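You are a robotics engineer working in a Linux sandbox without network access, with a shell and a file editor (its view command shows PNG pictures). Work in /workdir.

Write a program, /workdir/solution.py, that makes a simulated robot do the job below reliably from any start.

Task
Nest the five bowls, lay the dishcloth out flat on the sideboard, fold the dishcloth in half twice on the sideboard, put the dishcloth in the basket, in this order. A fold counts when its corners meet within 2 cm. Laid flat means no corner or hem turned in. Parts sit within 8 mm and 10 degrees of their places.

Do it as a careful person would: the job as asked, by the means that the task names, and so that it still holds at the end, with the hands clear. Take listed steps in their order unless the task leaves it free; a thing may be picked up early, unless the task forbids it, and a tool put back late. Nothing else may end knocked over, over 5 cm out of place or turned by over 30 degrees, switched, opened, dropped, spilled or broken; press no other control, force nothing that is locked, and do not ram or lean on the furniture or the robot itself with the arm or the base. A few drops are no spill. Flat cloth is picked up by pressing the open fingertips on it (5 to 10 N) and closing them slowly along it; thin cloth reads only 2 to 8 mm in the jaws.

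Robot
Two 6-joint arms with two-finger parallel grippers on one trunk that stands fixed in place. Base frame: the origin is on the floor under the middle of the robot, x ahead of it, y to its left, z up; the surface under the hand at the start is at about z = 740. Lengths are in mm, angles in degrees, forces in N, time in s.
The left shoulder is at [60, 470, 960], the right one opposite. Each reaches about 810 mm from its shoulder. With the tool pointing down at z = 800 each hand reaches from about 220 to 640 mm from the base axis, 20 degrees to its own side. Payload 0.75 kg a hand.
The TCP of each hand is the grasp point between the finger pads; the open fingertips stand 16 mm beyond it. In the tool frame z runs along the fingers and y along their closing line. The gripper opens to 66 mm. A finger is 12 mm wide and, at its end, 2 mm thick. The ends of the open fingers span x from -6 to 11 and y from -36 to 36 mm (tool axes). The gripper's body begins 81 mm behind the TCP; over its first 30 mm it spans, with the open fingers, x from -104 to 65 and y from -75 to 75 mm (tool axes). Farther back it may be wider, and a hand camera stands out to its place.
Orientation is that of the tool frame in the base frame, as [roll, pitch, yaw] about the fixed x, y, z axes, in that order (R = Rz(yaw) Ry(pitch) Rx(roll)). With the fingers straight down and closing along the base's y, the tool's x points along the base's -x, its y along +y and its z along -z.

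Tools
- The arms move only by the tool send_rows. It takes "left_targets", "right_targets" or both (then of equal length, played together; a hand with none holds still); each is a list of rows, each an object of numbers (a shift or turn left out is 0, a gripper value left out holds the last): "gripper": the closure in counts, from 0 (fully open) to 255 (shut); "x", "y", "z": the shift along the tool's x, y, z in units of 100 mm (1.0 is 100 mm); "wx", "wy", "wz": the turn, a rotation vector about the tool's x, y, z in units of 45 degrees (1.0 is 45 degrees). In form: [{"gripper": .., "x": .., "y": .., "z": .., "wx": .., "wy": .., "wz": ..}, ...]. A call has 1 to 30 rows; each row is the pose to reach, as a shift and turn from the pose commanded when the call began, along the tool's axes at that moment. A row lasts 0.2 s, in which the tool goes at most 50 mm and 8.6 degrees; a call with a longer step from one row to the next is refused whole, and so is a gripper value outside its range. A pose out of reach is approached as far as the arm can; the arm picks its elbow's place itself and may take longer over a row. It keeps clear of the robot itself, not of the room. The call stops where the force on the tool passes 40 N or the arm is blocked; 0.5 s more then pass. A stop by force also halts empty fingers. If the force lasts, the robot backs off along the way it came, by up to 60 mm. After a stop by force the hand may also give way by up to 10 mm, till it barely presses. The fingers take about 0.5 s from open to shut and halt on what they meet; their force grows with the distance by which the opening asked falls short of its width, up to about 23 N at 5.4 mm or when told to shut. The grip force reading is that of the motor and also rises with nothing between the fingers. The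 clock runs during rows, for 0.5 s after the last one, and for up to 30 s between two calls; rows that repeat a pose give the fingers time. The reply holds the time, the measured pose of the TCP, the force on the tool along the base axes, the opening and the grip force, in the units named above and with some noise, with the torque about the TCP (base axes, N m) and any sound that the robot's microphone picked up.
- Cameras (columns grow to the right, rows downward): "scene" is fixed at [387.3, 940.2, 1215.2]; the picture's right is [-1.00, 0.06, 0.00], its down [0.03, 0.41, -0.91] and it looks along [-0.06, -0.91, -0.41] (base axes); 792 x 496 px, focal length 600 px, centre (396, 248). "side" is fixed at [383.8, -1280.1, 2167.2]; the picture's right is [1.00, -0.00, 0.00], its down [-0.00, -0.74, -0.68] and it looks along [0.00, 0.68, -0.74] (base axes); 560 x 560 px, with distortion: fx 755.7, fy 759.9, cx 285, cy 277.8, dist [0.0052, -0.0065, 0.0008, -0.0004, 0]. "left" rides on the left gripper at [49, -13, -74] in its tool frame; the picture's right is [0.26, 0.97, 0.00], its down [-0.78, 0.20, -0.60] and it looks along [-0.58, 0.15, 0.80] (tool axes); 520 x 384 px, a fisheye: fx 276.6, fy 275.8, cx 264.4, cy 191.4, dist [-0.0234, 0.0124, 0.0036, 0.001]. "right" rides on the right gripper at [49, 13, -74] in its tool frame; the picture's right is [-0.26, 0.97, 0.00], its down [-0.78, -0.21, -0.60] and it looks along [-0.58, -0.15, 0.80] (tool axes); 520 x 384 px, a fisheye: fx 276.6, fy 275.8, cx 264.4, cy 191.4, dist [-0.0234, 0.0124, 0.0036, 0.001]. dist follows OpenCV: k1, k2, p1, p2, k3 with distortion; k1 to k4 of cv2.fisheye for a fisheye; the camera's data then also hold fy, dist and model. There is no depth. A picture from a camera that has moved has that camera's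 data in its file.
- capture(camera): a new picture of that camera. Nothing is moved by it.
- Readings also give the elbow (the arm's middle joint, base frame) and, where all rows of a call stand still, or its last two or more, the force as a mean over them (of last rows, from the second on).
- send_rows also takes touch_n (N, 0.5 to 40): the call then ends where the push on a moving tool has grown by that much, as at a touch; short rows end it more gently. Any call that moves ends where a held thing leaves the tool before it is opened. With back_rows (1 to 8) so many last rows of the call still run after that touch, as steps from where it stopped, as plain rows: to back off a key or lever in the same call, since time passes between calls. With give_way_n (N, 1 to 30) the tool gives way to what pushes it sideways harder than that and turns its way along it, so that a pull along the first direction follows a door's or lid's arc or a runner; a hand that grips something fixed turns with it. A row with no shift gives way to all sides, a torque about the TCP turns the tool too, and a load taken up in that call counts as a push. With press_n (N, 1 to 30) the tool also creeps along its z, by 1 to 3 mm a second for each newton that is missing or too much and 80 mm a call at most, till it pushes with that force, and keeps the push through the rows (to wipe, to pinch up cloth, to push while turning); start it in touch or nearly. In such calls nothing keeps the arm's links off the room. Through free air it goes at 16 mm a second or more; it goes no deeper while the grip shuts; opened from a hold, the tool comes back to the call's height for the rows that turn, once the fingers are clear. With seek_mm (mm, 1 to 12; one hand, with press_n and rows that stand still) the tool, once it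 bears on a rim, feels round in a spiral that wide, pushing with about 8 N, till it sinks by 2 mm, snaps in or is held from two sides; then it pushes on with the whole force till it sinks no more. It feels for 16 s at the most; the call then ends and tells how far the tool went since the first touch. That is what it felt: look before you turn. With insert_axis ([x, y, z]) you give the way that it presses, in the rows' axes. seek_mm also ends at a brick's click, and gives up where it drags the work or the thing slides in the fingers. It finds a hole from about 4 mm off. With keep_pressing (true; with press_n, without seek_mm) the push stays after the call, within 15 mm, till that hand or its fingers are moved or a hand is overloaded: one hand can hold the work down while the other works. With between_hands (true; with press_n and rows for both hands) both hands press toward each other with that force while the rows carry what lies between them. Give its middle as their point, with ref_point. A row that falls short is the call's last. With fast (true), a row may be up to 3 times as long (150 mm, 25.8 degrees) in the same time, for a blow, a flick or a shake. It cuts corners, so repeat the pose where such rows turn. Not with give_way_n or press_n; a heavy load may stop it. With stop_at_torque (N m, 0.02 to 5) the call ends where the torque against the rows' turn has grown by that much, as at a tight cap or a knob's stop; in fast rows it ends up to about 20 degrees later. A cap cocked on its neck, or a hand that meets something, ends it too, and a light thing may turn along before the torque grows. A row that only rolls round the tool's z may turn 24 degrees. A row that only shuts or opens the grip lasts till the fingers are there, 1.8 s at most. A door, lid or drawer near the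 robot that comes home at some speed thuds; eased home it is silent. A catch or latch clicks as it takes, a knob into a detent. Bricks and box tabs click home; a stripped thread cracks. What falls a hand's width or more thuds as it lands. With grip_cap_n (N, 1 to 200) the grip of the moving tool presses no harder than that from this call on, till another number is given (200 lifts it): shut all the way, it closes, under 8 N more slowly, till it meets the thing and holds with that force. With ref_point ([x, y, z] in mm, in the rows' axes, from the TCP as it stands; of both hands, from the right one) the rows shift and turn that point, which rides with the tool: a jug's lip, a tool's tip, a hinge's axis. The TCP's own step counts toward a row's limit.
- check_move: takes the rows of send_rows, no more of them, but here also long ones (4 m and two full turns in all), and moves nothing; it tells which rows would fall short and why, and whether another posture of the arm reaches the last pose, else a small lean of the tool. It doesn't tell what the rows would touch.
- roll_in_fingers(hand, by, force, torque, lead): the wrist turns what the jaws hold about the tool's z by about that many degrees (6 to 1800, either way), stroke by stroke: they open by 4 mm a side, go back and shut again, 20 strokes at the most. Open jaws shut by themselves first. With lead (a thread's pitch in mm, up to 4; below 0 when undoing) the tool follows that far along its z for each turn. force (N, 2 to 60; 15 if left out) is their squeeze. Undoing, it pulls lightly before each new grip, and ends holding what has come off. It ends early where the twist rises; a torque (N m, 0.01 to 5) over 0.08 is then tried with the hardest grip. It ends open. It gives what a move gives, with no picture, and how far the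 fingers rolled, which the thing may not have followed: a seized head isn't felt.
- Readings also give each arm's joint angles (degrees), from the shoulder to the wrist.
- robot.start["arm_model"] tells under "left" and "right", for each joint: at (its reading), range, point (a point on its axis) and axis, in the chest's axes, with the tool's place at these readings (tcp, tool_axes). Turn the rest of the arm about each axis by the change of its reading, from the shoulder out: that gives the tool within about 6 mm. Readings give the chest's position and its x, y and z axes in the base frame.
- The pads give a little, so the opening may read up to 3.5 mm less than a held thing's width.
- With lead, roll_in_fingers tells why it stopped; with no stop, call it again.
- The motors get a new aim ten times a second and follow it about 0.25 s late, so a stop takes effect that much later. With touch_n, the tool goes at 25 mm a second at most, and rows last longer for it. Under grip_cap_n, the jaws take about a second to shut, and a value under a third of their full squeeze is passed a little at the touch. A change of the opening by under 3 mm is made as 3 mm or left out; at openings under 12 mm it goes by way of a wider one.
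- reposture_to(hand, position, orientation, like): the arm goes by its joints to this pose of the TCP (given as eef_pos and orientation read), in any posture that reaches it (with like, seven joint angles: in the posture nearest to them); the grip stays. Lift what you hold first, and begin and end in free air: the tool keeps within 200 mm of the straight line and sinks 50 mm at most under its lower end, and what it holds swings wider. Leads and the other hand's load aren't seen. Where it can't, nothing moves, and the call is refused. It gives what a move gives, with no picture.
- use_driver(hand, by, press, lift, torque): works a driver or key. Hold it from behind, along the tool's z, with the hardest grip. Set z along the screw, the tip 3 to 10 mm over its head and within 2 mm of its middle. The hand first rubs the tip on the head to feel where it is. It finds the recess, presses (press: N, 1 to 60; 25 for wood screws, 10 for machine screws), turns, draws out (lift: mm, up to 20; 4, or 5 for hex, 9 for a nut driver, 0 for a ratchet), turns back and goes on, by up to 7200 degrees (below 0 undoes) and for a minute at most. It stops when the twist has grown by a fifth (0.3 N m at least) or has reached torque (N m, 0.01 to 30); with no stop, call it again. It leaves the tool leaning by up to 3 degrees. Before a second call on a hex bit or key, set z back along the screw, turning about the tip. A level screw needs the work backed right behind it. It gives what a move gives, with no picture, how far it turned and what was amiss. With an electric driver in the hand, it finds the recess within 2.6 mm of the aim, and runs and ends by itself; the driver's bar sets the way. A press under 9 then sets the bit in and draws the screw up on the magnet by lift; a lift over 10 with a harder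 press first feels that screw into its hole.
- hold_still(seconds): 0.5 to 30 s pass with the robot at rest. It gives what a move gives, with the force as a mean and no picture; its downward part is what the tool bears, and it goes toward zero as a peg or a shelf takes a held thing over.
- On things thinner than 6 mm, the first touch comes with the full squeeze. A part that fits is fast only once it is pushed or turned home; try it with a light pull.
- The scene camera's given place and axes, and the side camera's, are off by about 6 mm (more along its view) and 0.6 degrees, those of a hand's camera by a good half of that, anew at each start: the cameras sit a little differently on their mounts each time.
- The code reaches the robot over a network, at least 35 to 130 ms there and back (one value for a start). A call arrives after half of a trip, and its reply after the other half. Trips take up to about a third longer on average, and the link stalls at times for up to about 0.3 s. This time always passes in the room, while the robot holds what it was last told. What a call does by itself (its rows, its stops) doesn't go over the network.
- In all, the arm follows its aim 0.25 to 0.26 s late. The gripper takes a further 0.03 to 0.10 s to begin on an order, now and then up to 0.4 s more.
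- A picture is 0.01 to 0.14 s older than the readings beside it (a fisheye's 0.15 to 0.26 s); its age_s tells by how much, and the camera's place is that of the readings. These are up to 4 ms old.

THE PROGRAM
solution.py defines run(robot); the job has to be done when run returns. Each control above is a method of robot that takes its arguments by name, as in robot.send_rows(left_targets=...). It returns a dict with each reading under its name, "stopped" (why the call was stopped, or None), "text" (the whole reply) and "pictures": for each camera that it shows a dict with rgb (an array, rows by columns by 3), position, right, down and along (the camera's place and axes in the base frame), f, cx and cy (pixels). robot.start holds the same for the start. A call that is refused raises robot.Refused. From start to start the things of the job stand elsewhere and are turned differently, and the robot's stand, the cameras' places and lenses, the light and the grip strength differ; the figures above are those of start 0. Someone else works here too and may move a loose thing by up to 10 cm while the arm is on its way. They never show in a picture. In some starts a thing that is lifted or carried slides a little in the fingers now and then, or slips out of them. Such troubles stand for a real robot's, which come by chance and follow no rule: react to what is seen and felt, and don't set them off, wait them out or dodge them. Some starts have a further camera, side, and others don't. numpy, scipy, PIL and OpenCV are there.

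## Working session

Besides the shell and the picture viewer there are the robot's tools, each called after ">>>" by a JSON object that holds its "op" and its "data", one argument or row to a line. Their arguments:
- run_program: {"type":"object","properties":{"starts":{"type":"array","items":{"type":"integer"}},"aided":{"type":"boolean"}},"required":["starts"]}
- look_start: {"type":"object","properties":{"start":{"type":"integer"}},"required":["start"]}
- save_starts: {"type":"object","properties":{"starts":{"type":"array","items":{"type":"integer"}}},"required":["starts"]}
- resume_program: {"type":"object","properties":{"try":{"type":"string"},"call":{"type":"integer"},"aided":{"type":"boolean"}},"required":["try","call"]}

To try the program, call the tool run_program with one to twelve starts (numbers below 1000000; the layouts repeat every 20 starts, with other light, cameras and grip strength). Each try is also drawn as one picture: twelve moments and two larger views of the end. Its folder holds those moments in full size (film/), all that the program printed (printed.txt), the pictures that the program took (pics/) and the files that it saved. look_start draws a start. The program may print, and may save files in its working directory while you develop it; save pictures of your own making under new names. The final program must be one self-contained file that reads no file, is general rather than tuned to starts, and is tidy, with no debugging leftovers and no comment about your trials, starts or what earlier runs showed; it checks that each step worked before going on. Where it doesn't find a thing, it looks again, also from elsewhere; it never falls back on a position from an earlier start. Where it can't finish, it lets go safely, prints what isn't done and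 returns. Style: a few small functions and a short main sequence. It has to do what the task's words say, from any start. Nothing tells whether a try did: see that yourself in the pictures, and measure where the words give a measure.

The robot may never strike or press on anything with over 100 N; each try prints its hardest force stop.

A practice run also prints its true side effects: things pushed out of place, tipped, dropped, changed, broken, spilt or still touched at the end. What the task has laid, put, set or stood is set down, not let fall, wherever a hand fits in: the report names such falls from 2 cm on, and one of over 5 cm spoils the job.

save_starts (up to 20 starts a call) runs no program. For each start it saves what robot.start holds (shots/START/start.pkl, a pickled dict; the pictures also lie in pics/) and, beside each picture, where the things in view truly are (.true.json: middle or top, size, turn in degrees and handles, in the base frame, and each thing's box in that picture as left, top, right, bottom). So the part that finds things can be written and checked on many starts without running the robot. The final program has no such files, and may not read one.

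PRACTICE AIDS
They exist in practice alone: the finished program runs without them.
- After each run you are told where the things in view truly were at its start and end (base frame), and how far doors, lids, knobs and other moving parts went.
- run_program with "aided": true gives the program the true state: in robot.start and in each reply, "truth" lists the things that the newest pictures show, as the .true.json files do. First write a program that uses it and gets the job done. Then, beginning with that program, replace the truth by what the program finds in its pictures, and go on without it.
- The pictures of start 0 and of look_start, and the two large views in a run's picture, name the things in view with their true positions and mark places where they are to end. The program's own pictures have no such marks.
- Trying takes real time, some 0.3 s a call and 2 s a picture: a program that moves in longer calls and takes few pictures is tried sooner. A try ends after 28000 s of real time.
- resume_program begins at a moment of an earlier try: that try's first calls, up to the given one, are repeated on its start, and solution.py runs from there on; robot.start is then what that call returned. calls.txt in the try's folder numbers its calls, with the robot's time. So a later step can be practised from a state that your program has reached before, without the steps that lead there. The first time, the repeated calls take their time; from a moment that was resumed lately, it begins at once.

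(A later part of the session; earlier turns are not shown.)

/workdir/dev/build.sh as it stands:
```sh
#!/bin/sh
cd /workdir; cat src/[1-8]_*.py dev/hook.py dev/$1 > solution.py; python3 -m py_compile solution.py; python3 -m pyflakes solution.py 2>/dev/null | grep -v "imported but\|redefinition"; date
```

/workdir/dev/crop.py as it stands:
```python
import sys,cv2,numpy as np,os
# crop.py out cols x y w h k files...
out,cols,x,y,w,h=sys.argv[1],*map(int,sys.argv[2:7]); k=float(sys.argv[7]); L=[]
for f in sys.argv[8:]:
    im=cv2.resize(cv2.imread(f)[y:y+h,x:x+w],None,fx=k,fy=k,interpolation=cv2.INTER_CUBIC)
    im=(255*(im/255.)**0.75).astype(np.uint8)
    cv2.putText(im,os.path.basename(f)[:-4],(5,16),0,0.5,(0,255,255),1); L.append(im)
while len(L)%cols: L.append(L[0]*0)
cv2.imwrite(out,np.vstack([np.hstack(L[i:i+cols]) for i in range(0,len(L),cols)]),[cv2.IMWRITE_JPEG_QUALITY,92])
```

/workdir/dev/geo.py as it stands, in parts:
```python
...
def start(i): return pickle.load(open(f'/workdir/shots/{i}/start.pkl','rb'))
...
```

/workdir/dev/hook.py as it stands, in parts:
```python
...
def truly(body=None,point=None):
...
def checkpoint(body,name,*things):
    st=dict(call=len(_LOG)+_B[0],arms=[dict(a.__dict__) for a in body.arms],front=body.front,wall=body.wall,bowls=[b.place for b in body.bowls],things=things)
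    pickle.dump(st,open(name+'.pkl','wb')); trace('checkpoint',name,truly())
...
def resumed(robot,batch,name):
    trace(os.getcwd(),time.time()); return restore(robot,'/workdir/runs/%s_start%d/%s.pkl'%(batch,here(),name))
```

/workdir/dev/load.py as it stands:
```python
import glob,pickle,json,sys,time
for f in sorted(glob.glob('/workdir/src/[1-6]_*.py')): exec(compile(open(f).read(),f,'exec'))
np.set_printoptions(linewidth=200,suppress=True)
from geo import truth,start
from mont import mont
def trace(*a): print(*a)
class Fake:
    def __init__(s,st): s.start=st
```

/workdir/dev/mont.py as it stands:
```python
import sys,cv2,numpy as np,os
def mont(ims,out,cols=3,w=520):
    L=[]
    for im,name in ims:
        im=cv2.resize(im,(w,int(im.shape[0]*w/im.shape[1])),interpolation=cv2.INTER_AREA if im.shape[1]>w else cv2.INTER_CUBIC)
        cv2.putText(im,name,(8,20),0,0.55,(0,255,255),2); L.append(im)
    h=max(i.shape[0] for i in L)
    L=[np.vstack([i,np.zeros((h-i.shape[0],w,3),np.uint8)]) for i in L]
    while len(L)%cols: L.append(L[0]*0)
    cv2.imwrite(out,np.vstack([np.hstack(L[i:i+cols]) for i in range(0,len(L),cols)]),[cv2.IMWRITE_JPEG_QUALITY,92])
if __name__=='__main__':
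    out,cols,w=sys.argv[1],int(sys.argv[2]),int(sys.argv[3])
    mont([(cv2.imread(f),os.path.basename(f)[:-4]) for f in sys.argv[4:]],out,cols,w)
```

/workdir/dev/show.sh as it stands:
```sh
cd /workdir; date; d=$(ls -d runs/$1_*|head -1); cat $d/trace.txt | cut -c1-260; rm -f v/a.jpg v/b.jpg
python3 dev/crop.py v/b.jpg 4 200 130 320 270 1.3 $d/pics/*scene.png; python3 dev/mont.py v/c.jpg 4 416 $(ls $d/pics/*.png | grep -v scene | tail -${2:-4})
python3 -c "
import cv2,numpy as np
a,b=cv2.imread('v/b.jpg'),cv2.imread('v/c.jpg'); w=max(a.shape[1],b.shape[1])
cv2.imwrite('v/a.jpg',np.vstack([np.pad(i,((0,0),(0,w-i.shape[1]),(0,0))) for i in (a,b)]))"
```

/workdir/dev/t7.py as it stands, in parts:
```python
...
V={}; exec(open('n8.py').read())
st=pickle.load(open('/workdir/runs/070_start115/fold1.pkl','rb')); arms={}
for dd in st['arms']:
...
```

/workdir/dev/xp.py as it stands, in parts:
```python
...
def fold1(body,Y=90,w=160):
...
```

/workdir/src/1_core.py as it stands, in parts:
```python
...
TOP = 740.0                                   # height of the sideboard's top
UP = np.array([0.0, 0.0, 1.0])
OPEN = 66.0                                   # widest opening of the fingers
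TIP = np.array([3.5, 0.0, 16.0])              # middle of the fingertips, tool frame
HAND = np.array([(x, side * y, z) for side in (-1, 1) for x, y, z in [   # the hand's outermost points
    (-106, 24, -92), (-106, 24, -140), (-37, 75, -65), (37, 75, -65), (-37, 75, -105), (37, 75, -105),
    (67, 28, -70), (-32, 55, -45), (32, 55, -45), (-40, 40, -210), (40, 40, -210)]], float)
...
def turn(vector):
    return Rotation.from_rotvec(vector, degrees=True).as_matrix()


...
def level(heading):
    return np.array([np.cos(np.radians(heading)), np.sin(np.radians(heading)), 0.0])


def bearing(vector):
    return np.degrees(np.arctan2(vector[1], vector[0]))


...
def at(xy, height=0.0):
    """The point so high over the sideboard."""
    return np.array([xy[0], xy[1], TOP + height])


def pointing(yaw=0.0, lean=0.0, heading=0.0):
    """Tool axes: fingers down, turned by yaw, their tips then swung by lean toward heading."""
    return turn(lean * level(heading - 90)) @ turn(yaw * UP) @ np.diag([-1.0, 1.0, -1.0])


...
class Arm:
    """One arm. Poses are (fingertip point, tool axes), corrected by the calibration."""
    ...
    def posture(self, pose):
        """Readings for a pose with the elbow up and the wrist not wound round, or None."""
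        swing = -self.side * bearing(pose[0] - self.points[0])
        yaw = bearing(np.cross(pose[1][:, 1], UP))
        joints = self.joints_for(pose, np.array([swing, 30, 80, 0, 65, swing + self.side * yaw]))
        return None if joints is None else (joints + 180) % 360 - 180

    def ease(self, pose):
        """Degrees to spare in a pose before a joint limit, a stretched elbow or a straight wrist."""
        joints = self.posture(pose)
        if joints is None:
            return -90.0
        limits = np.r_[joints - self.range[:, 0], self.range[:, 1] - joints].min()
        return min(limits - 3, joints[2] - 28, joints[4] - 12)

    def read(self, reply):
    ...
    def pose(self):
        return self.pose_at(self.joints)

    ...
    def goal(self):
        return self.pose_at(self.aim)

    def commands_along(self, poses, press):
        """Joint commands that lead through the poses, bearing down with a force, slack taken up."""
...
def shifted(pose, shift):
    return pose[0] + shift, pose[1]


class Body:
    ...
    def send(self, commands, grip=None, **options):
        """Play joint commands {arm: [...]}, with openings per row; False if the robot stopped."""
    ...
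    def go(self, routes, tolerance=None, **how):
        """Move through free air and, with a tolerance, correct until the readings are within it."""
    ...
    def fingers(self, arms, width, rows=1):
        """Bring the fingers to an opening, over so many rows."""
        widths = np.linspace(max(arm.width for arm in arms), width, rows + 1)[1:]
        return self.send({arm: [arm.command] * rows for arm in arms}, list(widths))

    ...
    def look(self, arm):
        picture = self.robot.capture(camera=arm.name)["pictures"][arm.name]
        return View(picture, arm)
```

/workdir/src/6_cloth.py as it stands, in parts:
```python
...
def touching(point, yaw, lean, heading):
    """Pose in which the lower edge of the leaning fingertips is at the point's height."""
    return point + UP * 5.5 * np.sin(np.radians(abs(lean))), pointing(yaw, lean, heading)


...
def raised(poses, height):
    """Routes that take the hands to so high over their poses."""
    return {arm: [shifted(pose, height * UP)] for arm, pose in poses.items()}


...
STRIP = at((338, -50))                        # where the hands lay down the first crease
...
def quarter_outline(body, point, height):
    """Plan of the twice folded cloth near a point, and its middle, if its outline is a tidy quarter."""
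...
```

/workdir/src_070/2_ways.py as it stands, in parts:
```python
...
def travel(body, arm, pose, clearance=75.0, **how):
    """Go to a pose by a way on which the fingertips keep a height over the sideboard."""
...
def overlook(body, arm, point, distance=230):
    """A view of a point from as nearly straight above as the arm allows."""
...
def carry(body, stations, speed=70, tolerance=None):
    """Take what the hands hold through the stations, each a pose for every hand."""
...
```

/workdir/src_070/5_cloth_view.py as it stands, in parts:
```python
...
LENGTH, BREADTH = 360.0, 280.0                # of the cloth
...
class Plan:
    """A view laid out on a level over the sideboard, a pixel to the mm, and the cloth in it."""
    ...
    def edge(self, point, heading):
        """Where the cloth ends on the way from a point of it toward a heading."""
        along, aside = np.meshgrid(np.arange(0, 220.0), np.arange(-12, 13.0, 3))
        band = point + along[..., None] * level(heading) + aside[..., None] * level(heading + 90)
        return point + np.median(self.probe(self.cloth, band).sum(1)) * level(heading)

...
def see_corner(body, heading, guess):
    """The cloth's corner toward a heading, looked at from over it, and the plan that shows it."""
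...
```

View /workdir/v/a.jpg

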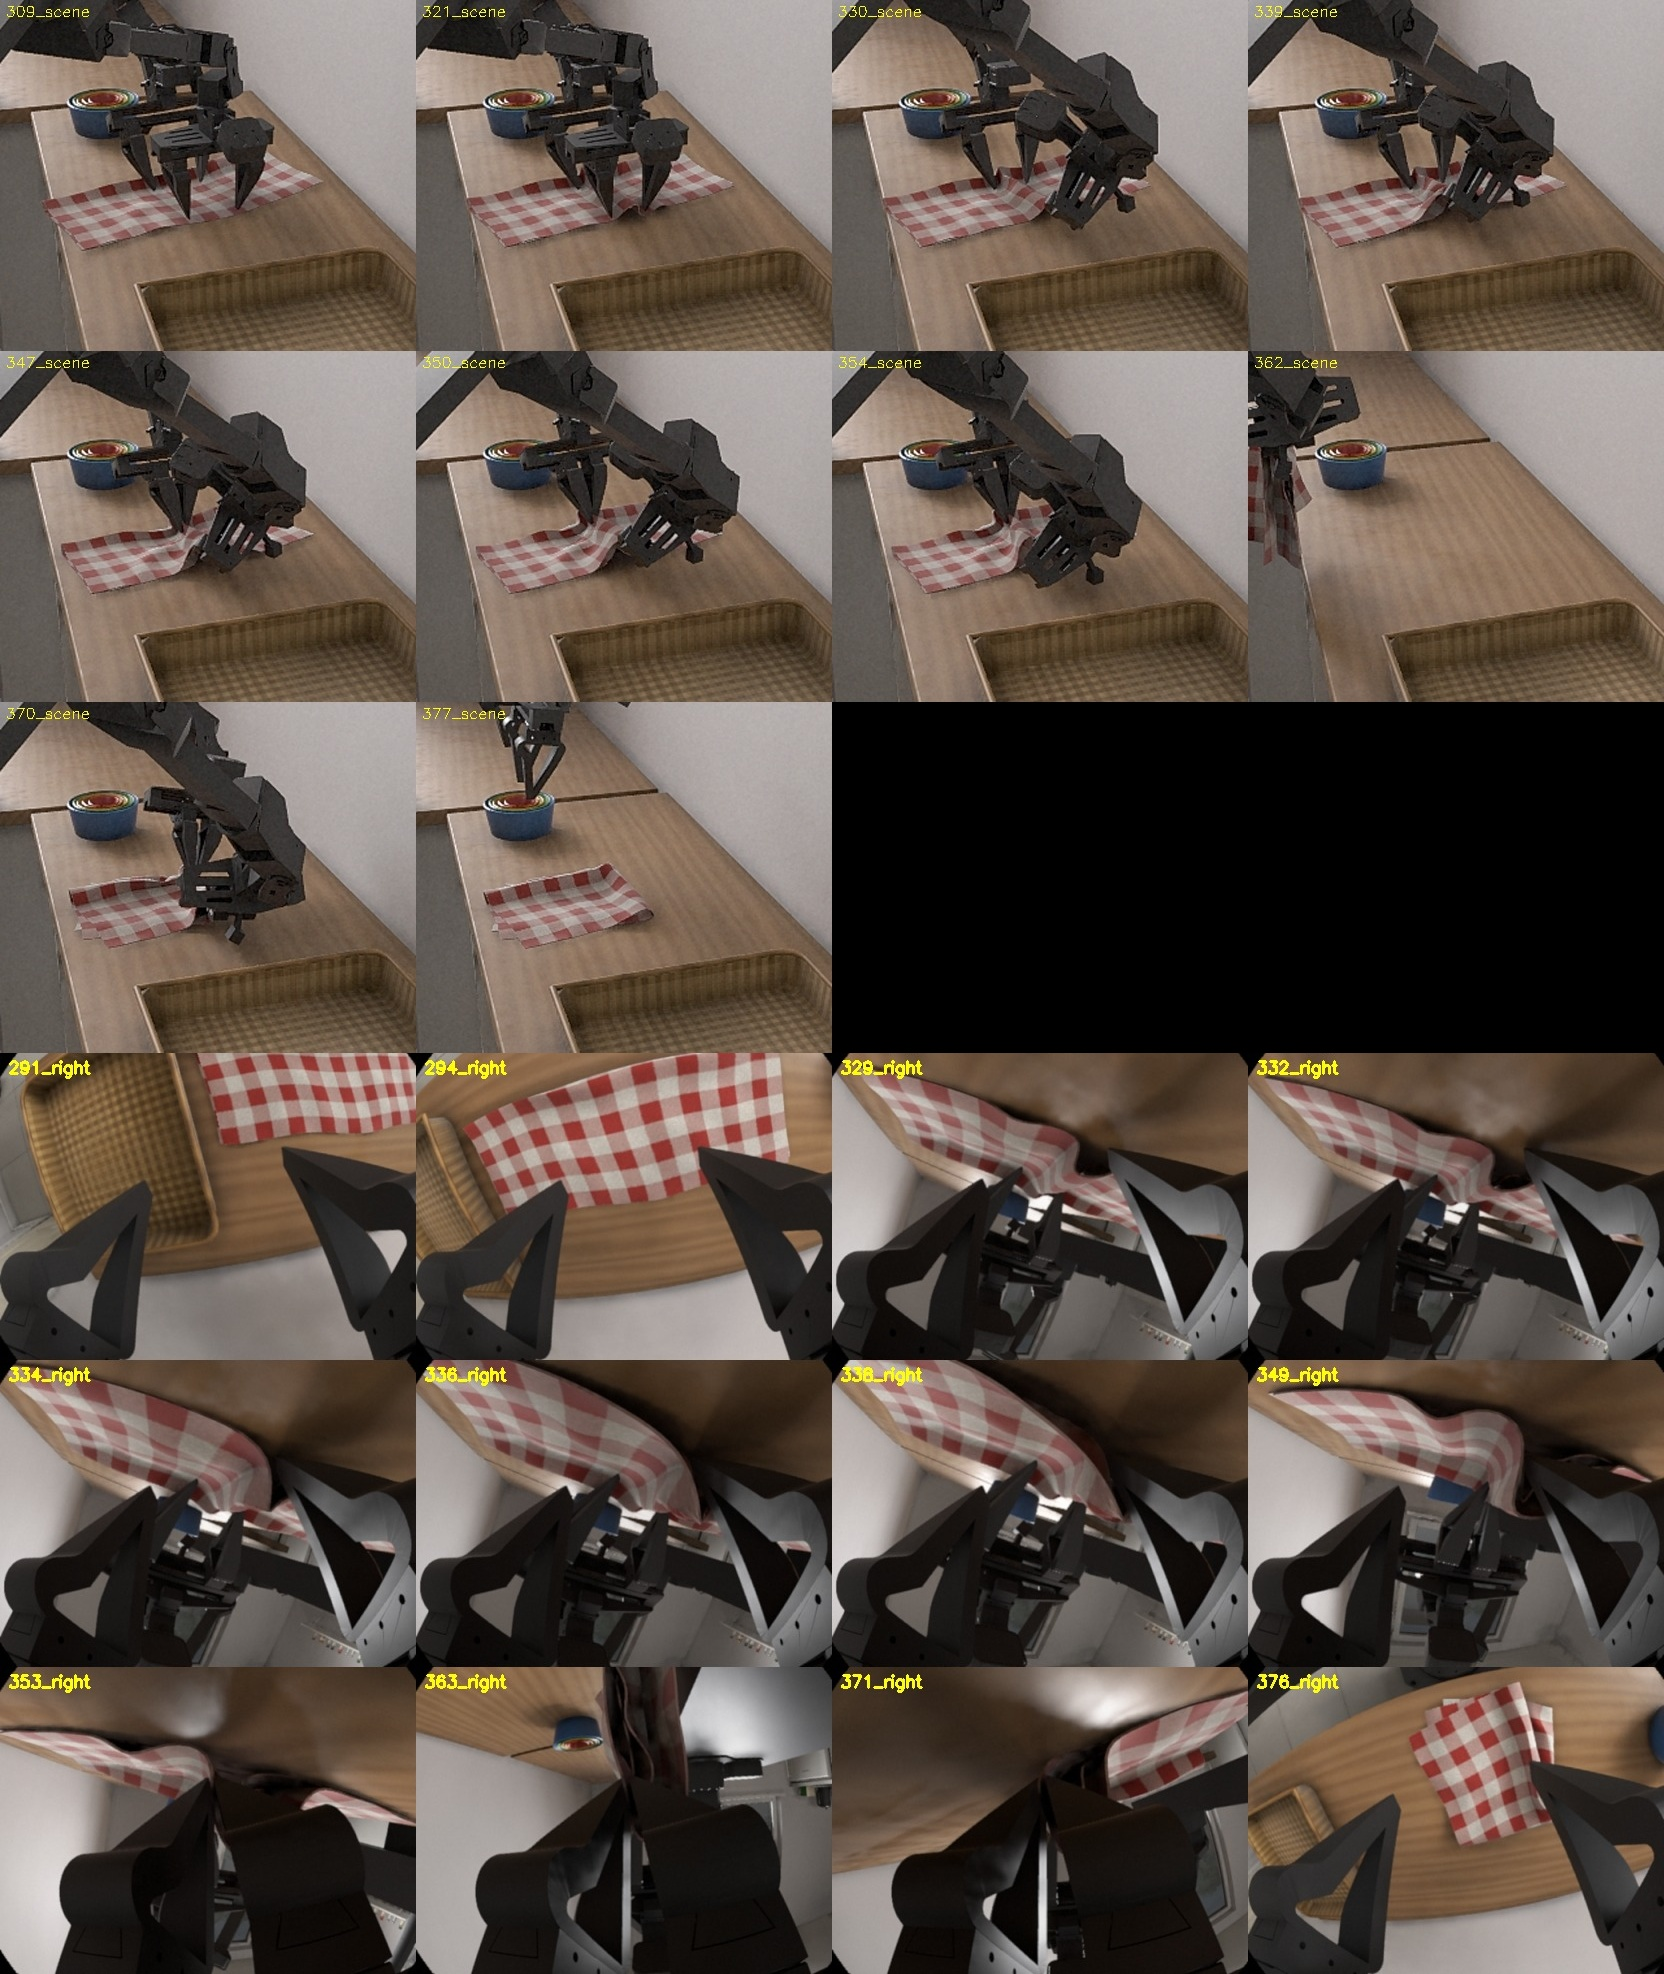

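```bash
cd /workdir && d=runs/080_start115/pics; python3 dev/crop.py v/a.jpg 3 220 20 220 180 2.5 $d/329_right.png $d/332_right.png $d/334_right.png $d/336_right.png $d/338_right.png $d/349_right.png $d/353_right.png $d/363_right.png $d/371_right.png
```

```text
(no output)
```

View /workdir/v/a.jpg

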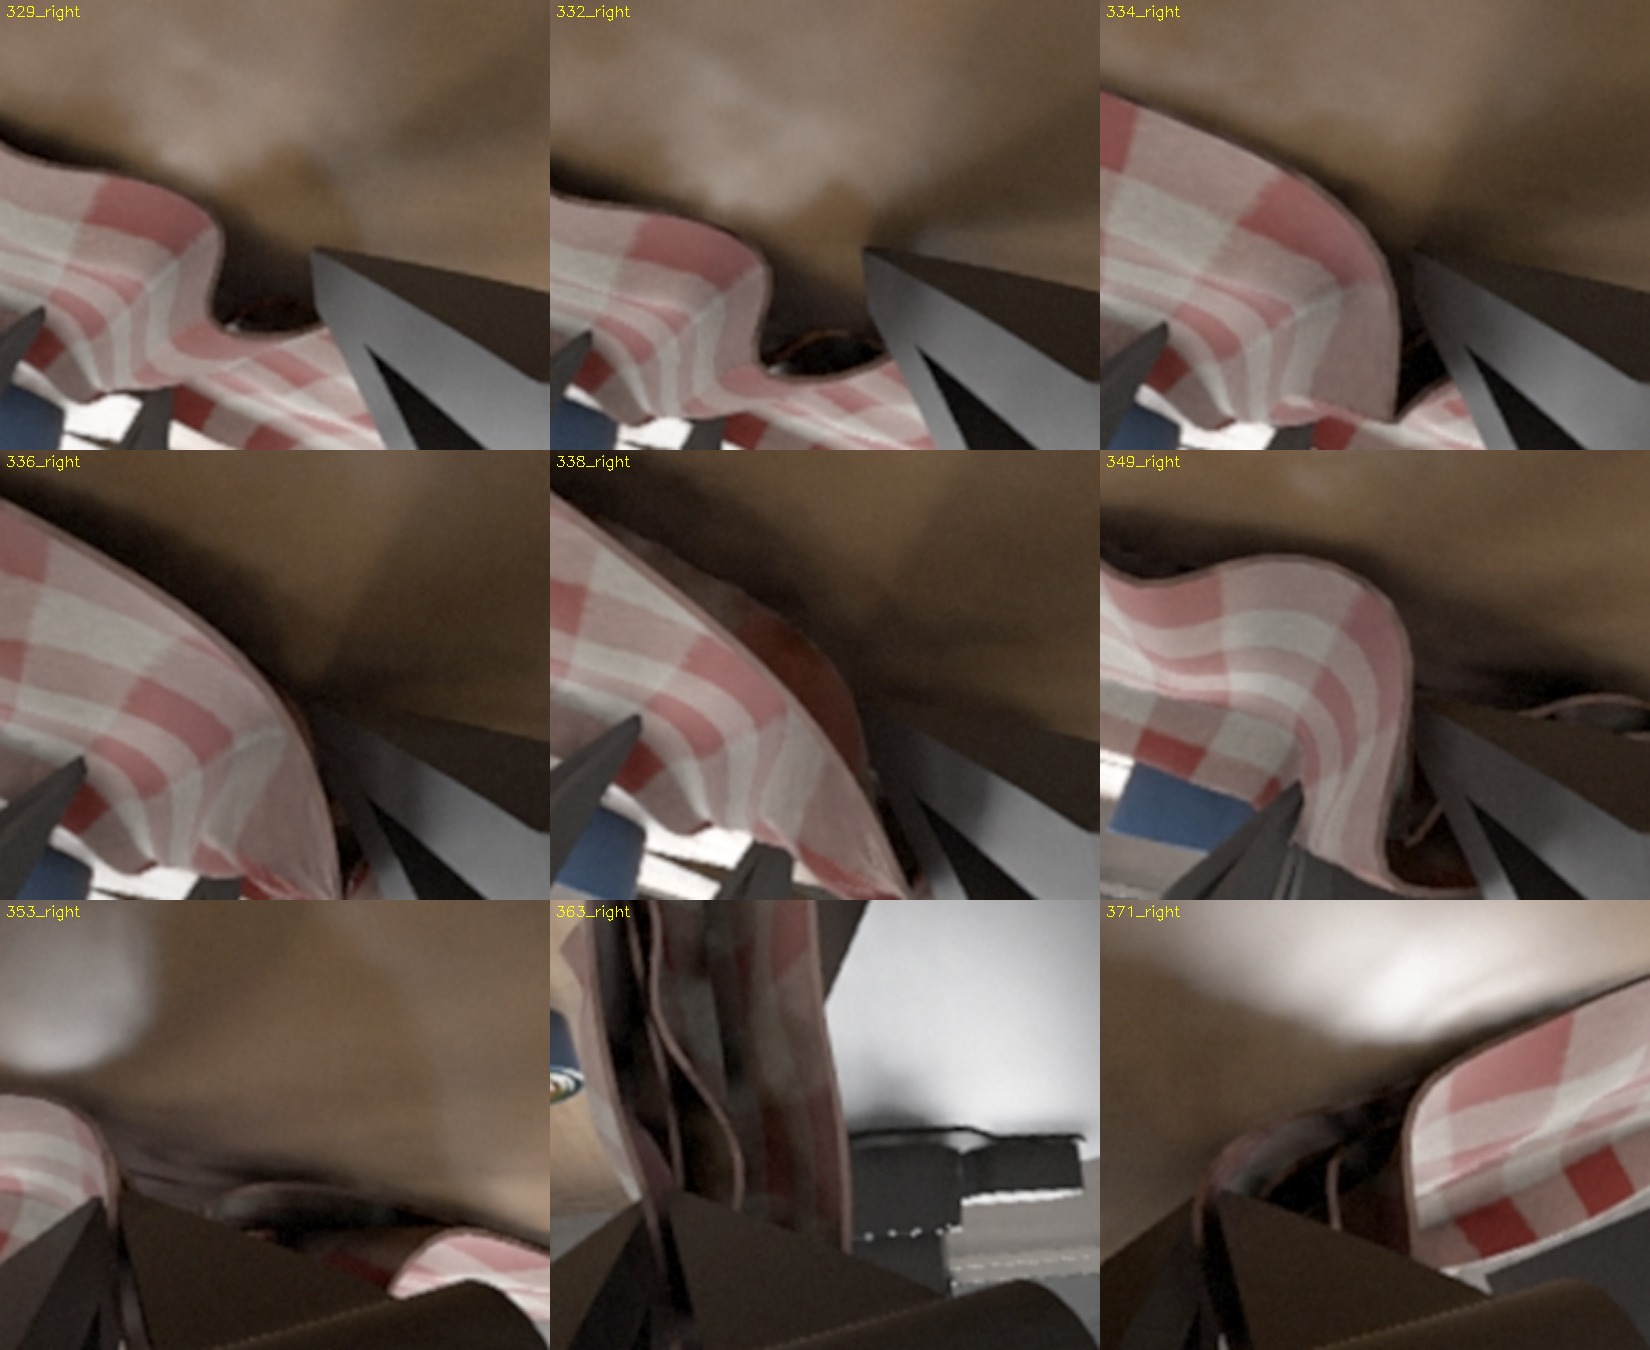

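```bash
cd /workdir && cat > dev/n11.py <<'E'
def vary(robot): V.update(shots=('slid','pre'))
def blade(point,heading,dip,roll,width,ref=(3.5,16)):
    axes=pointing(heading+180,90-dip,heading+180)@turn([0,0,-roll])
    return point+axes@(TIP-[ref[0],width/2,ref[1]]),axes
def slide(body,spots,start,ends):
    """Press a fingertip of each hand on the cloth and slide it from (middle, heading) through others."""
    def poses(middle,heading):
        spin=turn(heading*UP); out={}
        for arm,spot in spots.items():
            point=middle+spin@spot; away=-90*arm.side+20*arm.side
            out[arm]=touching(point,heading+45,15,away)
        return out
    first=poses(*start)
    for arm in (body.right,body.left): travel(body,arm,shifted(first[arm],45*UP),clearance=60,width=12,rest=0)
    body.go(raised(first,14),speed=80,tolerance=1.5)
    body.go(raised(first,2),speed=40,rest=0)
    body.go(raised(first,0),press=5)
    for end in ends:
        way=[poses(start[0]+s*(end[0]-start[0]),start[1]+s*(end[1]-start[1])) for s in np.linspace(0,1,2+int(abs(end[1]-start[1])/15))[1:]]
        body.go({arm:[p[arm] for p in way] for arm in spots},speed=40,press=5,rest=3)
        trace('slid',[(arm.pose[0]-arm.goal[0]).round(1).tolist() for arm in body.arms],round(body.front),truly(body)); start=end
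    body.go(raised(way[-1],70),speed=70,rest=0)
def job(body):
    left,right=body.arms
    l,r=(see_corner(body,45*side,STRIP+[130,side*LENGTH/2,0])[0] for side in (1,-1))
    heading=bearing(l-r)-90; middle=at((l+r)/2-70*level(heading),4)
    slide(body,{left:np.array([-35,60,0]),right:np.array([45,-60,0])},(middle,heading),[(at((body.front+180-o,10),4),-90) for o in (5,25,35)])
    checkpoint(body,'over')
    overlook(body,left,at((300,80)),250); overlook(body,right,at((300,-60)),250)
    travel(body,right,blade(at((body.front+20,-110),45),-70,45,-90,66),clearance=100,rest=2); body.look(right); trace('pre',right.joints.round(),truly(body))
def main(robot):
    body,_=resumed(robot,'070','fold1')
    try: job(body)
    except Unfinished as why: trace('UNFINISHED',why)
E
cd dev && cat > t9.py <<'E'
from load import *
import pickle
V={}; exec(open('n11.py').read())
st=pickle.load(open('/workdir/runs/070_start115/fold1.pkl','rb')); arms={}
for dd in st['arms']:
    a=Arm.__new__(Arm); a.__dict__.update(dd); arms[a.name]=a
R,L=arms['right'],arms['left']; print(st['front'],R.range.tolist())
for m,h in (((408,-50),0),((415,-20),-45),((425,10),-90)):
    ps={a:touching(at(m,4)+turn(h*UP)@s,h+45,15,-70*a.side) for a,s in {L:np.array([-35,60,0]),R:np.array([45,-60,0])}.items()}
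    print([(round(a.ease(p)),a.posture(p).round()) for a,p in ps.items()],np.linalg.norm(np.subtract(*[p[0]-190*p[1][:,2] for p in ps.values()])).round())
for roll in (-90,90):
  p=blade(at((270,-110),45),-70,45,roll,66); print(p[0].round(),R.ease(p),R.posture(p).round(),p[1][:,1].round(2),p[1][:,0].round(2))
E
python3 t9.py
```

```text
248.49660322335447 [[-175.0, 175.0], [-104.0, 70.0], [2.0, 178.0], [-175.0, 175.0], [-105.0, 126.0], [-175.0, 175.0]]
[(21, array([53., 46., 79.,  9., 40., 96.])), (23, array([ 39.,  44.,  84.,  13.,  40., -18.]))] 227.0
[(19, array([45., 48., 75., 11., 43., 42.])), (23, array([44., 40., 92., 12., 35., 32.]))] 236.0
[(11, array([42., 56., 59., 11., 52., -5.])), (24, array([52., 42., 87.,  9., 36., 88.]))] 210.0
[ 278. -132.  762.] 31.806353859369437 [ 35.  32. 123.  80.  44. -57.] [-0.24  0.66  0.71] [-0.94 -0.34 -0.  ]
[262. -88. 808.] 29.809212040998375 [ 43.  24. 121.  77.  42. 136.] [ 0.24 -0.66 -0.71] [ 0.94  0.34 -0.  ]
```

View /workdir/start0/pics/000_side.png

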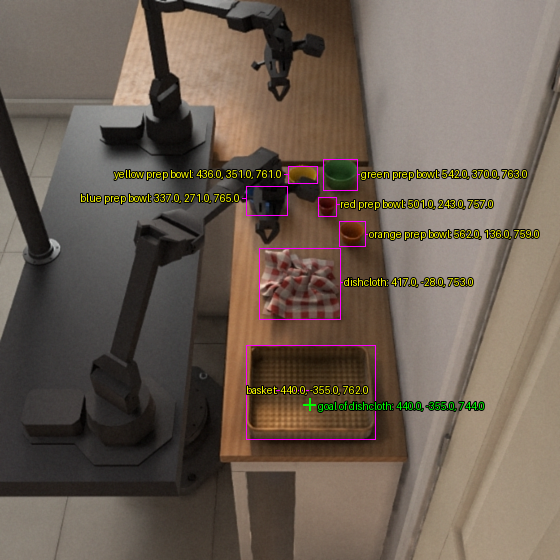

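```bash
cd /workdir && python3 - <<'E'
s=open('dev/n11.py').read()
a=s.index("def blade"); b=s.index("def slide")
s=s[:a]+'''def spatula(arm,point,skew,dip,roll,width):
    """Pose with the tip of the finger that goes under the cloth at a point; roll 0: it is the lower one."""
    heading=-arm.side*(90+skew)
    axes=pointing(heading,90-dip,heading)@turn([0,0,-arm.side*(90+roll)])
    return point-axes[:,1]*arm.side*width/2,axes
'''+s[b:]
s=s.replace("blade(at((body.front+20,-110),45),-70,45,-90,66)","spatula(right,at((body.front-15,-95),25),20,45,0,66)")
open('dev/n11.py','w').write(s)
E
cd dev; cat > t9.py <<'E'
from load import *
import pickle
V={}; exec(open('n11.py').read())
st=pickle.load(open('/workdir/runs/070_start115/fold1.pkl','rb')); arms={}
for dd in st['arms']:
    a=Arm.__new__(Arm); a.__dict__.update(dd); arms[a.name]=a
R,L=arms['right'],arms['left']
def pts(p): return p[0]+(HAND-TIP)@p[1].T
def slab(p):
    P=pts(p); m=(P[:,2]>845)&(P[:,2]<890); return round(P[m,0].min()) if m.any() else None
for a,y in ((R,-40),(L,60)):
  for x,h,skew,dip,roll,w in ((233,25,20,45,0,66),(233,-8,20,45,0,66),(233,2,20,40,0,0),(260,60,20,30,20,0),(330,130,10,20,70,0),(400,150,0,20,110,0),(480,110,-10,25,150,0),(540,40,-20,30,175,0),(558,10,-20,45,180,0),(558,10,-20,40,180,20)):
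    p=spatula(a,at((x,y),h),skew,dip,roll,w); print(a.name,p[0].round(),round(a.ease(p)),a.posture(p).round(),round(pts(p)[:,2].min()-TOP),round(pts(p)[:,0].min()),round(pts(p)[:,0].max()),slab(p),p[1][:,1].round(2))
E
python3 t9.py; cd ..; sh dev/build.sh n11.py
```

```text
right [225. -18. 788.] 24 [ 54.  32. 113.  83.  36. -40.] 53 179 371 179 [-0.24  0.66  0.71]
right [225. -18. 755.] 24 [ 54.  37. 112.  89.  36. -48.] 20 179 371 195 [-0.24  0.66  0.71]
right [233. -40. 742.] 27 [ 49.  40. 116.  98.  42. -61.] -3 190 382 206 [-0.22  0.6   0.77]
right [260. -40. 800.] 31 [ 43.  36. 115.  96.  53. -40.] 27 221 413 230 [0.16 0.56 0.81]
right [330. -40. 870.] 35 [ 36.  32. 112. 101.  58.  14.] 63 262 434 298 [0.91 0.28 0.32]
right [400. -40. 890.] 35 [ 33.  32. 106. 103.  53.  60.] 83 316 482 340 [ 0.94 -0.12 -0.32]
right [480. -40. 850.] 27 [ 31.  40.  95. 102.  43. 106.] 67 348 535 348 [ 0.43 -0.45 -0.78]
right [540. -40. 780.] 15 [ 31.  52.  83. 104.  33. 134.] 13 388 577 392 [-0.09 -0.5  -0.86]
right [558. -40. 750.] -6 [  33.   57.   69.   61.   29. -178.] 14 412 604 423 [-0.24 -0.66 -0.71]
right [556. -46. 742.] 9 [ 31.  57.  73.  79.  29. 163.] -3 407 599 417 [-0.22 -0.6  -0.77]
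left [225.  38. 788.] 24 [ 52.  30. 117.  86.  36. -38.] 53 179 371 179 [ 0.24  0.66 -0.71]
left [225.  38. 755.] 24 [ 52.  35. 116.  92.  36. -46.] 20 179 371 195 [ 0.24  0.66 -0.71]
left [233.  60. 742.] 29 [ 47.  38. 119. 100.  42. -59.] -3 190 382 206 [ 0.22  0.6  -0.77]
left [260.  60. 800.] 32 [ 40.  35. 118.  96.  53. -37.] 27 221 413 230 [-0.16  0.56 -0.81]
left [330.  60. 870.] 37 [ 33.  30. 115. 101.  59.  18.] 63 262 434 298 [-0.91  0.28 -0.32]
left [400.  60. 890.] 37 [ 30.  30. 109. 103.  54.  64.] 83 316 482 340 [-0.94 -0.12  0.32]
left [480.  60. 850.] 28 [ 29.  39.  98. 103.  44. 110.] 67 348 535 348 [-0.43 -0.45  0.78]
left [540.  60. 780.] 17 [ 29.  50.  86. 106.  34. 137.] 13 388 577 392 [ 0.09 -0.5   0.86]
left [558.  60. 750.] -6 [  30.   55.   73.   66.   29. -178.] 14 412 604 423 [ 0.24 -0.66  0.71]
left [556.  66. 742.] 8 [ 29.  55.  77.  83.  29. 164.] -3 407 599 417 [ 0.22 -0.6   0.77]
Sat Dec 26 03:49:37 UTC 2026
```

>>> {"op": "resume_program", "data": {
  "try": "070_start115",
  "call": 249,
  "aided": true
}}

```text
start 115: the program ran to its end; ended at 407 s after 30 calls; force stops 0; side effects: none; picture: runs/081_start115/film.png
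truly, at the start (base frame, mm): blue prep bowl middle [358.0, 226.0, 765.0], turned -93.0 degrees; green prep bowl middle [552.0, 358.0, 763.0], turned -93.0 degrees; yellow prep bowl middle [417.0, 358.0, 761.0], turned -78.0 degrees; orange prep bowl middle [481.0, 238.0, 759.0], turned -82.0 degrees; red prep bowl middle [537.0, 131.0, 757.0], turned -105.0 degrees; dishcloth middle [417.0, -28.0, 753.0], its own corners [[337.0, 77.0, 741.0], [332.0, -116.0, 741.0], [520.0, -131.0, 751.0], [513.0, 60.0, 741.0]], 40% lying open; sideboard top [448.0, -30.0, 740.0], turned 90.0 degrees; cloth basket top [440.0, -355.0, 744.0], turned -90.0 degrees; basket middle [440.0, -355.0, 762.0], turned -90.0 degrees
truly, at the end (base frame, mm): blue prep bowl middle [359.0, 317.0, 765.0], turned -94.0 degrees; green prep bowl middle [360.0, 319.0, 767.0], turned -97.0 degrees; yellow prep bowl middle [358.0, 318.0, 769.0], turned -82.0 degrees; orange prep bowl middle [359.0, 321.0, 771.0], turned -55.0 degrees; red prep bowl middle [360.0, 319.0, 773.0], turned -170.0 degrees; dishcloth middle [400.0, 7.0, 742.0], its own corners [[583.0, -47.0, 741.0], [225.0, -56.0, 729.0], [227.0, -58.0, 734.0], [581.0, -53.0, 742.0]], 51% lying open; sideboard top [448.0, -30.0, 740.0], turned 90.0 degrees; cloth basket top [440.0, -355.0, 744.0], turned -90.0 degrees; basket middle [440.0, -355.0, 762.0], turned -90.0 degrees
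```

```bash
cd /workdir && sh dev/show.sh 081 3 | tail -8
```

```text
0 #0 /workdir/runs/081_start115 1798257004.401209
366 #251 corner 45 [468. 130.] [479. 133.] True err3 [-1, 1]
370 #253 corner -45 [ 468. -230.] [ 474. -225.] True err1 [-1, 0]
389 #264 slid [[-3.1, -2.2, 0.3], [5.1, -1.6, 0.3]] 248 | GAPS [-1, -6, 0] [3, -1, 2] NL [613, -27, 741] NR [256, -73, 741] top 756 open 0.49
391 #266 slid [[3.0, 1.6, 0.6], [3.9, -0.6, 0.6]] 248 | GAPS [-2, -6, 1] [2, -2, 3] NL [593, -46, 741] NR [233, -57, 738] top 757 open 0.52
393 #268 slid [[3.8, 1.9, 0.5], [4.3, -0.3, 0.6]] 248 | GAPS [-2, -6, 1] [1, -2, 5] NL [583, -47, 741] NR [226, -56, 729] top 757 open 0.51
394 #270 checkpoint over | GAPS [-2, -6, 1] [2, -2, 5] NL [583, -47, 741] NR [225, -56, 729] top 757 open 0.51
406 #278 pre [ 48.  26. 123.  86.  38. -50.] | GAPS [-2, -6, 1] [2, -2, 5] NL [583, -47, 741] NR [225, -56, 729] top 757 open 0.51
```

View /workdir/v/a.jpg

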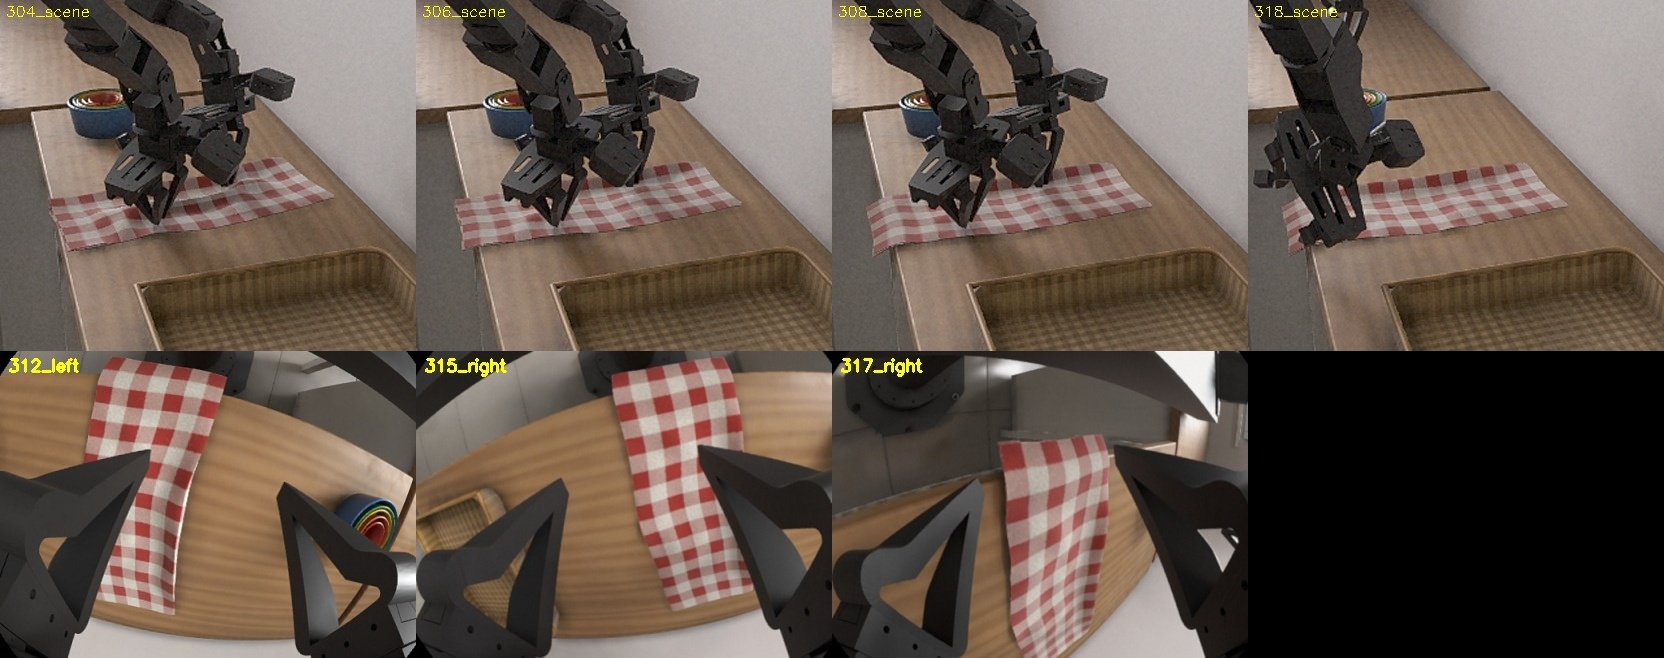

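```bash
cd /workdir && python3 -c "
import json,glob
for t in json.load(open(glob.glob('shots/0/*side*.true.json')[0] if glob.glob('shots/0/*side*.true.json') else glob.glob('shots/0/**/*.true.json',recursive=True)[0])):
    if isinstance(t,dict) and t['name'] in('sideboard','dishcloth','basket','cloth basket'): print(t)
" ; d=runs/081_start115/pics; python3 dev/crop.py v/a.jpg 2 130 40 260 200 3 $d/317_right.png $d/315_right.png
```

```text
(no output)
```

View /workdir/v/a.jpg

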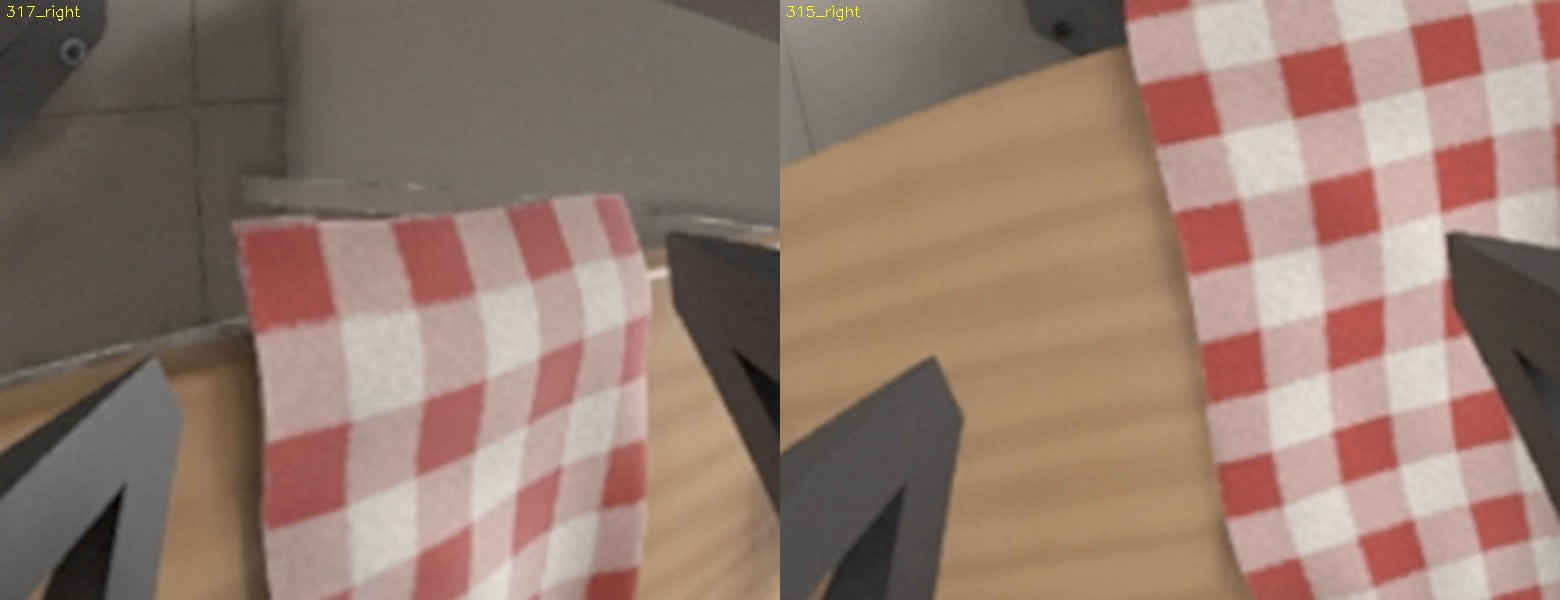

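```bash
cd /workdir && cat > dev/n12.py <<'E'
def vary(robot): V.update(shots=('under','raised','shut','arc','low','QUARTER'))
def spatula(arm,point,skew,dip,width,over=0.0):
    """Pose with the tip of the finger that goes under the cloth at a point, turned over by an angle."""
    heading=-arm.side*(90+skew)
    spin=turn(-arm.side*skew*UP)
    axes=pointing(-90*arm.side,90-dip*np.cos(np.radians(over)),-90*arm.side)@turn([0,0,-arm.side*90])
    axes=turn([0,over,0])@spin@axes
    return point-axes[:,1]*arm.side*width/2,axes
SK,DIP=8,45
def job(body):
    left,right=body.arms
    far,side={},{}
    for arm in (left,right):
        far[arm]=see_corner(body,45*arm.side,at((body.front+335,10+70*arm.side)))[0]
        plan=Plan(overlook(body,arm,at((body.front+50,10+60*arm.side)),230),body,3 if arm is right else 10)
        side[arm]=plan.edge(at((body.front+17,10)),90*arm.side)
        trace(arm.name,far[arm].round(1),side[arm].round(1))
    x=body.front-18
    def poses(inside,height,width=OPEN,dx=0):
        return {arm:spatula(arm,at((x+dx,side[arm][1]-arm.side*inside),height),SK,DIP,width) for arm in body.arms}
    def route(*keys): return {arm:[poses(*key)[arm] for key in keys] for arm in body.arms}
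    for arm in (right,left): travel(body,arm,poses(-45,42,OPEN,45)[arm],clearance=70,width=OPEN,rest=0)
    body.go(route((-25,20,OPEN,5),(-14,9)),speed=60,tolerance=1.2)
    body.go(route((15,-20)),speed=30,tolerance=1.5)
    trace('under',[((arm.pose[0]-arm.goal[0]).round(1).tolist(),arm.force.round(1).tolist()) for arm in body.arms],truly(body)); body.look(right); body.look(left)
    body.go(route((16,-5),(21,16,OPEN,2)),speed=30)
    body.go(route((26,11,OPEN,3)),speed=30,tolerance=1.5)
    trace('raised',truly(body)); body.look(right); body.look(left)
    widths=np.linspace(OPEN,0,9)[1:]; commands={}
    for arm in body.arms: commands[arm],arm.aim,arm.lead=arm.commands_along([poses(26,12,w,3)[arm] for w in widths],0)
    body.send(commands,list(widths)); body.fingers(body.arms,0,rows=2)
    trace('shut',[(arm.width,(arm.pose[0]-arm.goal[0]).round(1).tolist()) for arm in body.arms],truly(body)); body.look(right); body.look(left)
    start={arm:poses(26,12,0,3)[arm][0] for arm in body.arms}
    checkpoint(body,'gripped',start[left],start[right],far[left],far[right])
    flip(body,start,far)
def flip(body,start,far):
    left,right=body.arms
    def station(phi,over,extra=0):
        out={}
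        for arm in body.arms:
            mid=far[arm][0]-LENGTH/2; r=mid-start[arm][0]; s,c=np.sin(np.radians(phi)),np.cos(np.radians(phi))
            rho=r*(1-0.1*abs(2*s*c))-14*s
            y=start[arm][1]+(1-c)/2*(far[arm][1]-arm.side*26-start[arm][1])-0*s
            out[arm]=spatula(arm,at((mid-rho*c,y),12+rho*s+extra),SK,DIP,0,over)
        return out
    carry(body,[station(10,10),station(25,30),station(45,60),station(70,85),station(95,105)],speed=60)
    trace('arc',truly(body))
    carry(body,[station(120,120),station(145,140),station(165,152)],speed=60,tolerance=1.5)
    trace('arc',truly(body)); body.look(right); body.look(left)
    carry(body,[station(180,160)],speed=40,tolerance=1.5)
    trace('low',[(arm.pose[0]-arm.goal[0]).round(1).tolist() for arm in body.arms],truly(body)); body.look(right); body.look(left)
    body.fingers(body.arms,12)
    body.go({arm:[shifted(arm.goal,np.array([0,arm.side*d,h])) for d,h in ((18,8),(40,20),(50,70))] for arm in body.arms},speed=40)
    checkpoint(body,'fold2')
    quarter_outline(body,at((490,10)),5)
def main(robot):
    body,_=resumed(robot,'081','over')
    try: job(body)
    except Unfinished as why: trace('UNFINISHED',why)
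E
cd dev; cat > t9.py <<'E'
from load import *
import pickle
V={}; exec(open('n12.py').read())
st=pickle.load(open('/workdir/runs/070_start115/fold1.pkl','rb')); arms={}
for dd in st['arms']:
    a=Arm.__new__(Arm); a.__dict__.update(dd); arms[a.name]=a
R,L=arms['right'],arms['left']
def pts(p): return p[0]+(HAND-TIP)@p[1].T
def slab(p):
    P=np.vstack([pts(p),p[0]-216*p[1][:,2]-[40,0,0]]); m=(P[:,2]>840)&(P[:,2]<900); return round(P[m,0].min()) if m.any() else None
a=R
L_=[spatula(a,at((230+dx,-56+i),h),SK,DIP,w) for i,h,w,dx in ((-45,42,66,45),(-25,20,66,5),(-14,9,66,0),(15,-20,66,0),(21,16,66,2),(26,12,0,3))]
for phi,over in ((10,10),(25,30),(45,60),(70,85),(95,105),(120,120),(145,140),(165,152),(180,160)):
    r=170; s,c=np.sin(np.radians(phi)),np.cos(np.radians(phi)); rho=r*(1-0.1*abs(2*s*c))-14*s
    L_.append(spatula(a,at((402-rho*c,-30),12+rho*s),SK,DIP,0,over))
for p in L_: print(p[0].round(),round(a.ease(p)),a.posture(p).round(),round(pts(p)[:,2].min()-TOP),round(pts(p)[:,0].min()),round(pts(p)[:,0].max()),slab(p),p[1][:,2].round(2))
E
python3 t9.py
```

```text
[272. -78. 805.] 22 [ 45.  24. 123.  89.  34. -44.] 70 215 398 215 [-0.1   0.7  -0.71]
[232. -58. 783.] 19 [ 53.  27. 125. 104.  31. -54.] 48 175 358 175 [-0.1   0.7  -0.71]
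[227. -47. 772.] 18 [ 54.  29. 124. 108.  30. -56.] 37 170 353 170 [-0.1   0.7  -0.71]
[227. -18. 743.] 17 [ 57.  37. 117. 112.  29. -59.] 8 170 353 194 [-0.1   0.7  -0.71]
[229. -12. 779.] 16 [ 57.  31. 117. 102.  28. -47.] 44 172 355 172 [-0.1   0.7  -0.71]
[233. -30. 752.] 18 [ 55.  35. 119. 110.  30. -58.] 16 176 359 200 [-0.1   0.7  -0.71]
[243. -30. 780.] 26 [ 50.  33. 115.  91.  38. -36.] 33 199 384 200 [-0.22  0.71 -0.67]
[265. -30. 816.] 30 [ 42.  37. 107.  84.  58. -18.] 42 237 430 237 [-0.41  0.77 -0.49]
[301. -30. 853.] 21 [ 36.  46. 104. 100.  79.  -5.] 16 258 443 258 [-0.4   0.91 -0.08]
[352. -30. 889.] 21 [ 36.  46. 109. 123.  84.  12.] 18 281 440 284 [-0.08  0.99  0.13]
[415. -30. 905.] 26 [ 37.  41. 111. 140.  73.  31.] 41 307 476 307 [0.23 0.97 0.08]
[474. -30. 876.] 25 [ 36.  42. 105. 145.  58.  45.] 39 332 516 332 [ 0.4   0.91 -0.08]
[522. -30. 836.] 22 [ 36.  44.  95. 137.  34.  73.] 48 357 546 405 [ 0.45  0.82 -0.36]
[554. -30. 793.] 13 [ 34.  51.  82. 109.  25. 108.] 22 390 584 439 [ 0.39  0.76 -0.51]
[572. -30. 752.] 8 [ 32.  59.  70.  85.  26. 137.] -8 415 608 461 [ 0.33  0.73 -0.6 ]
```

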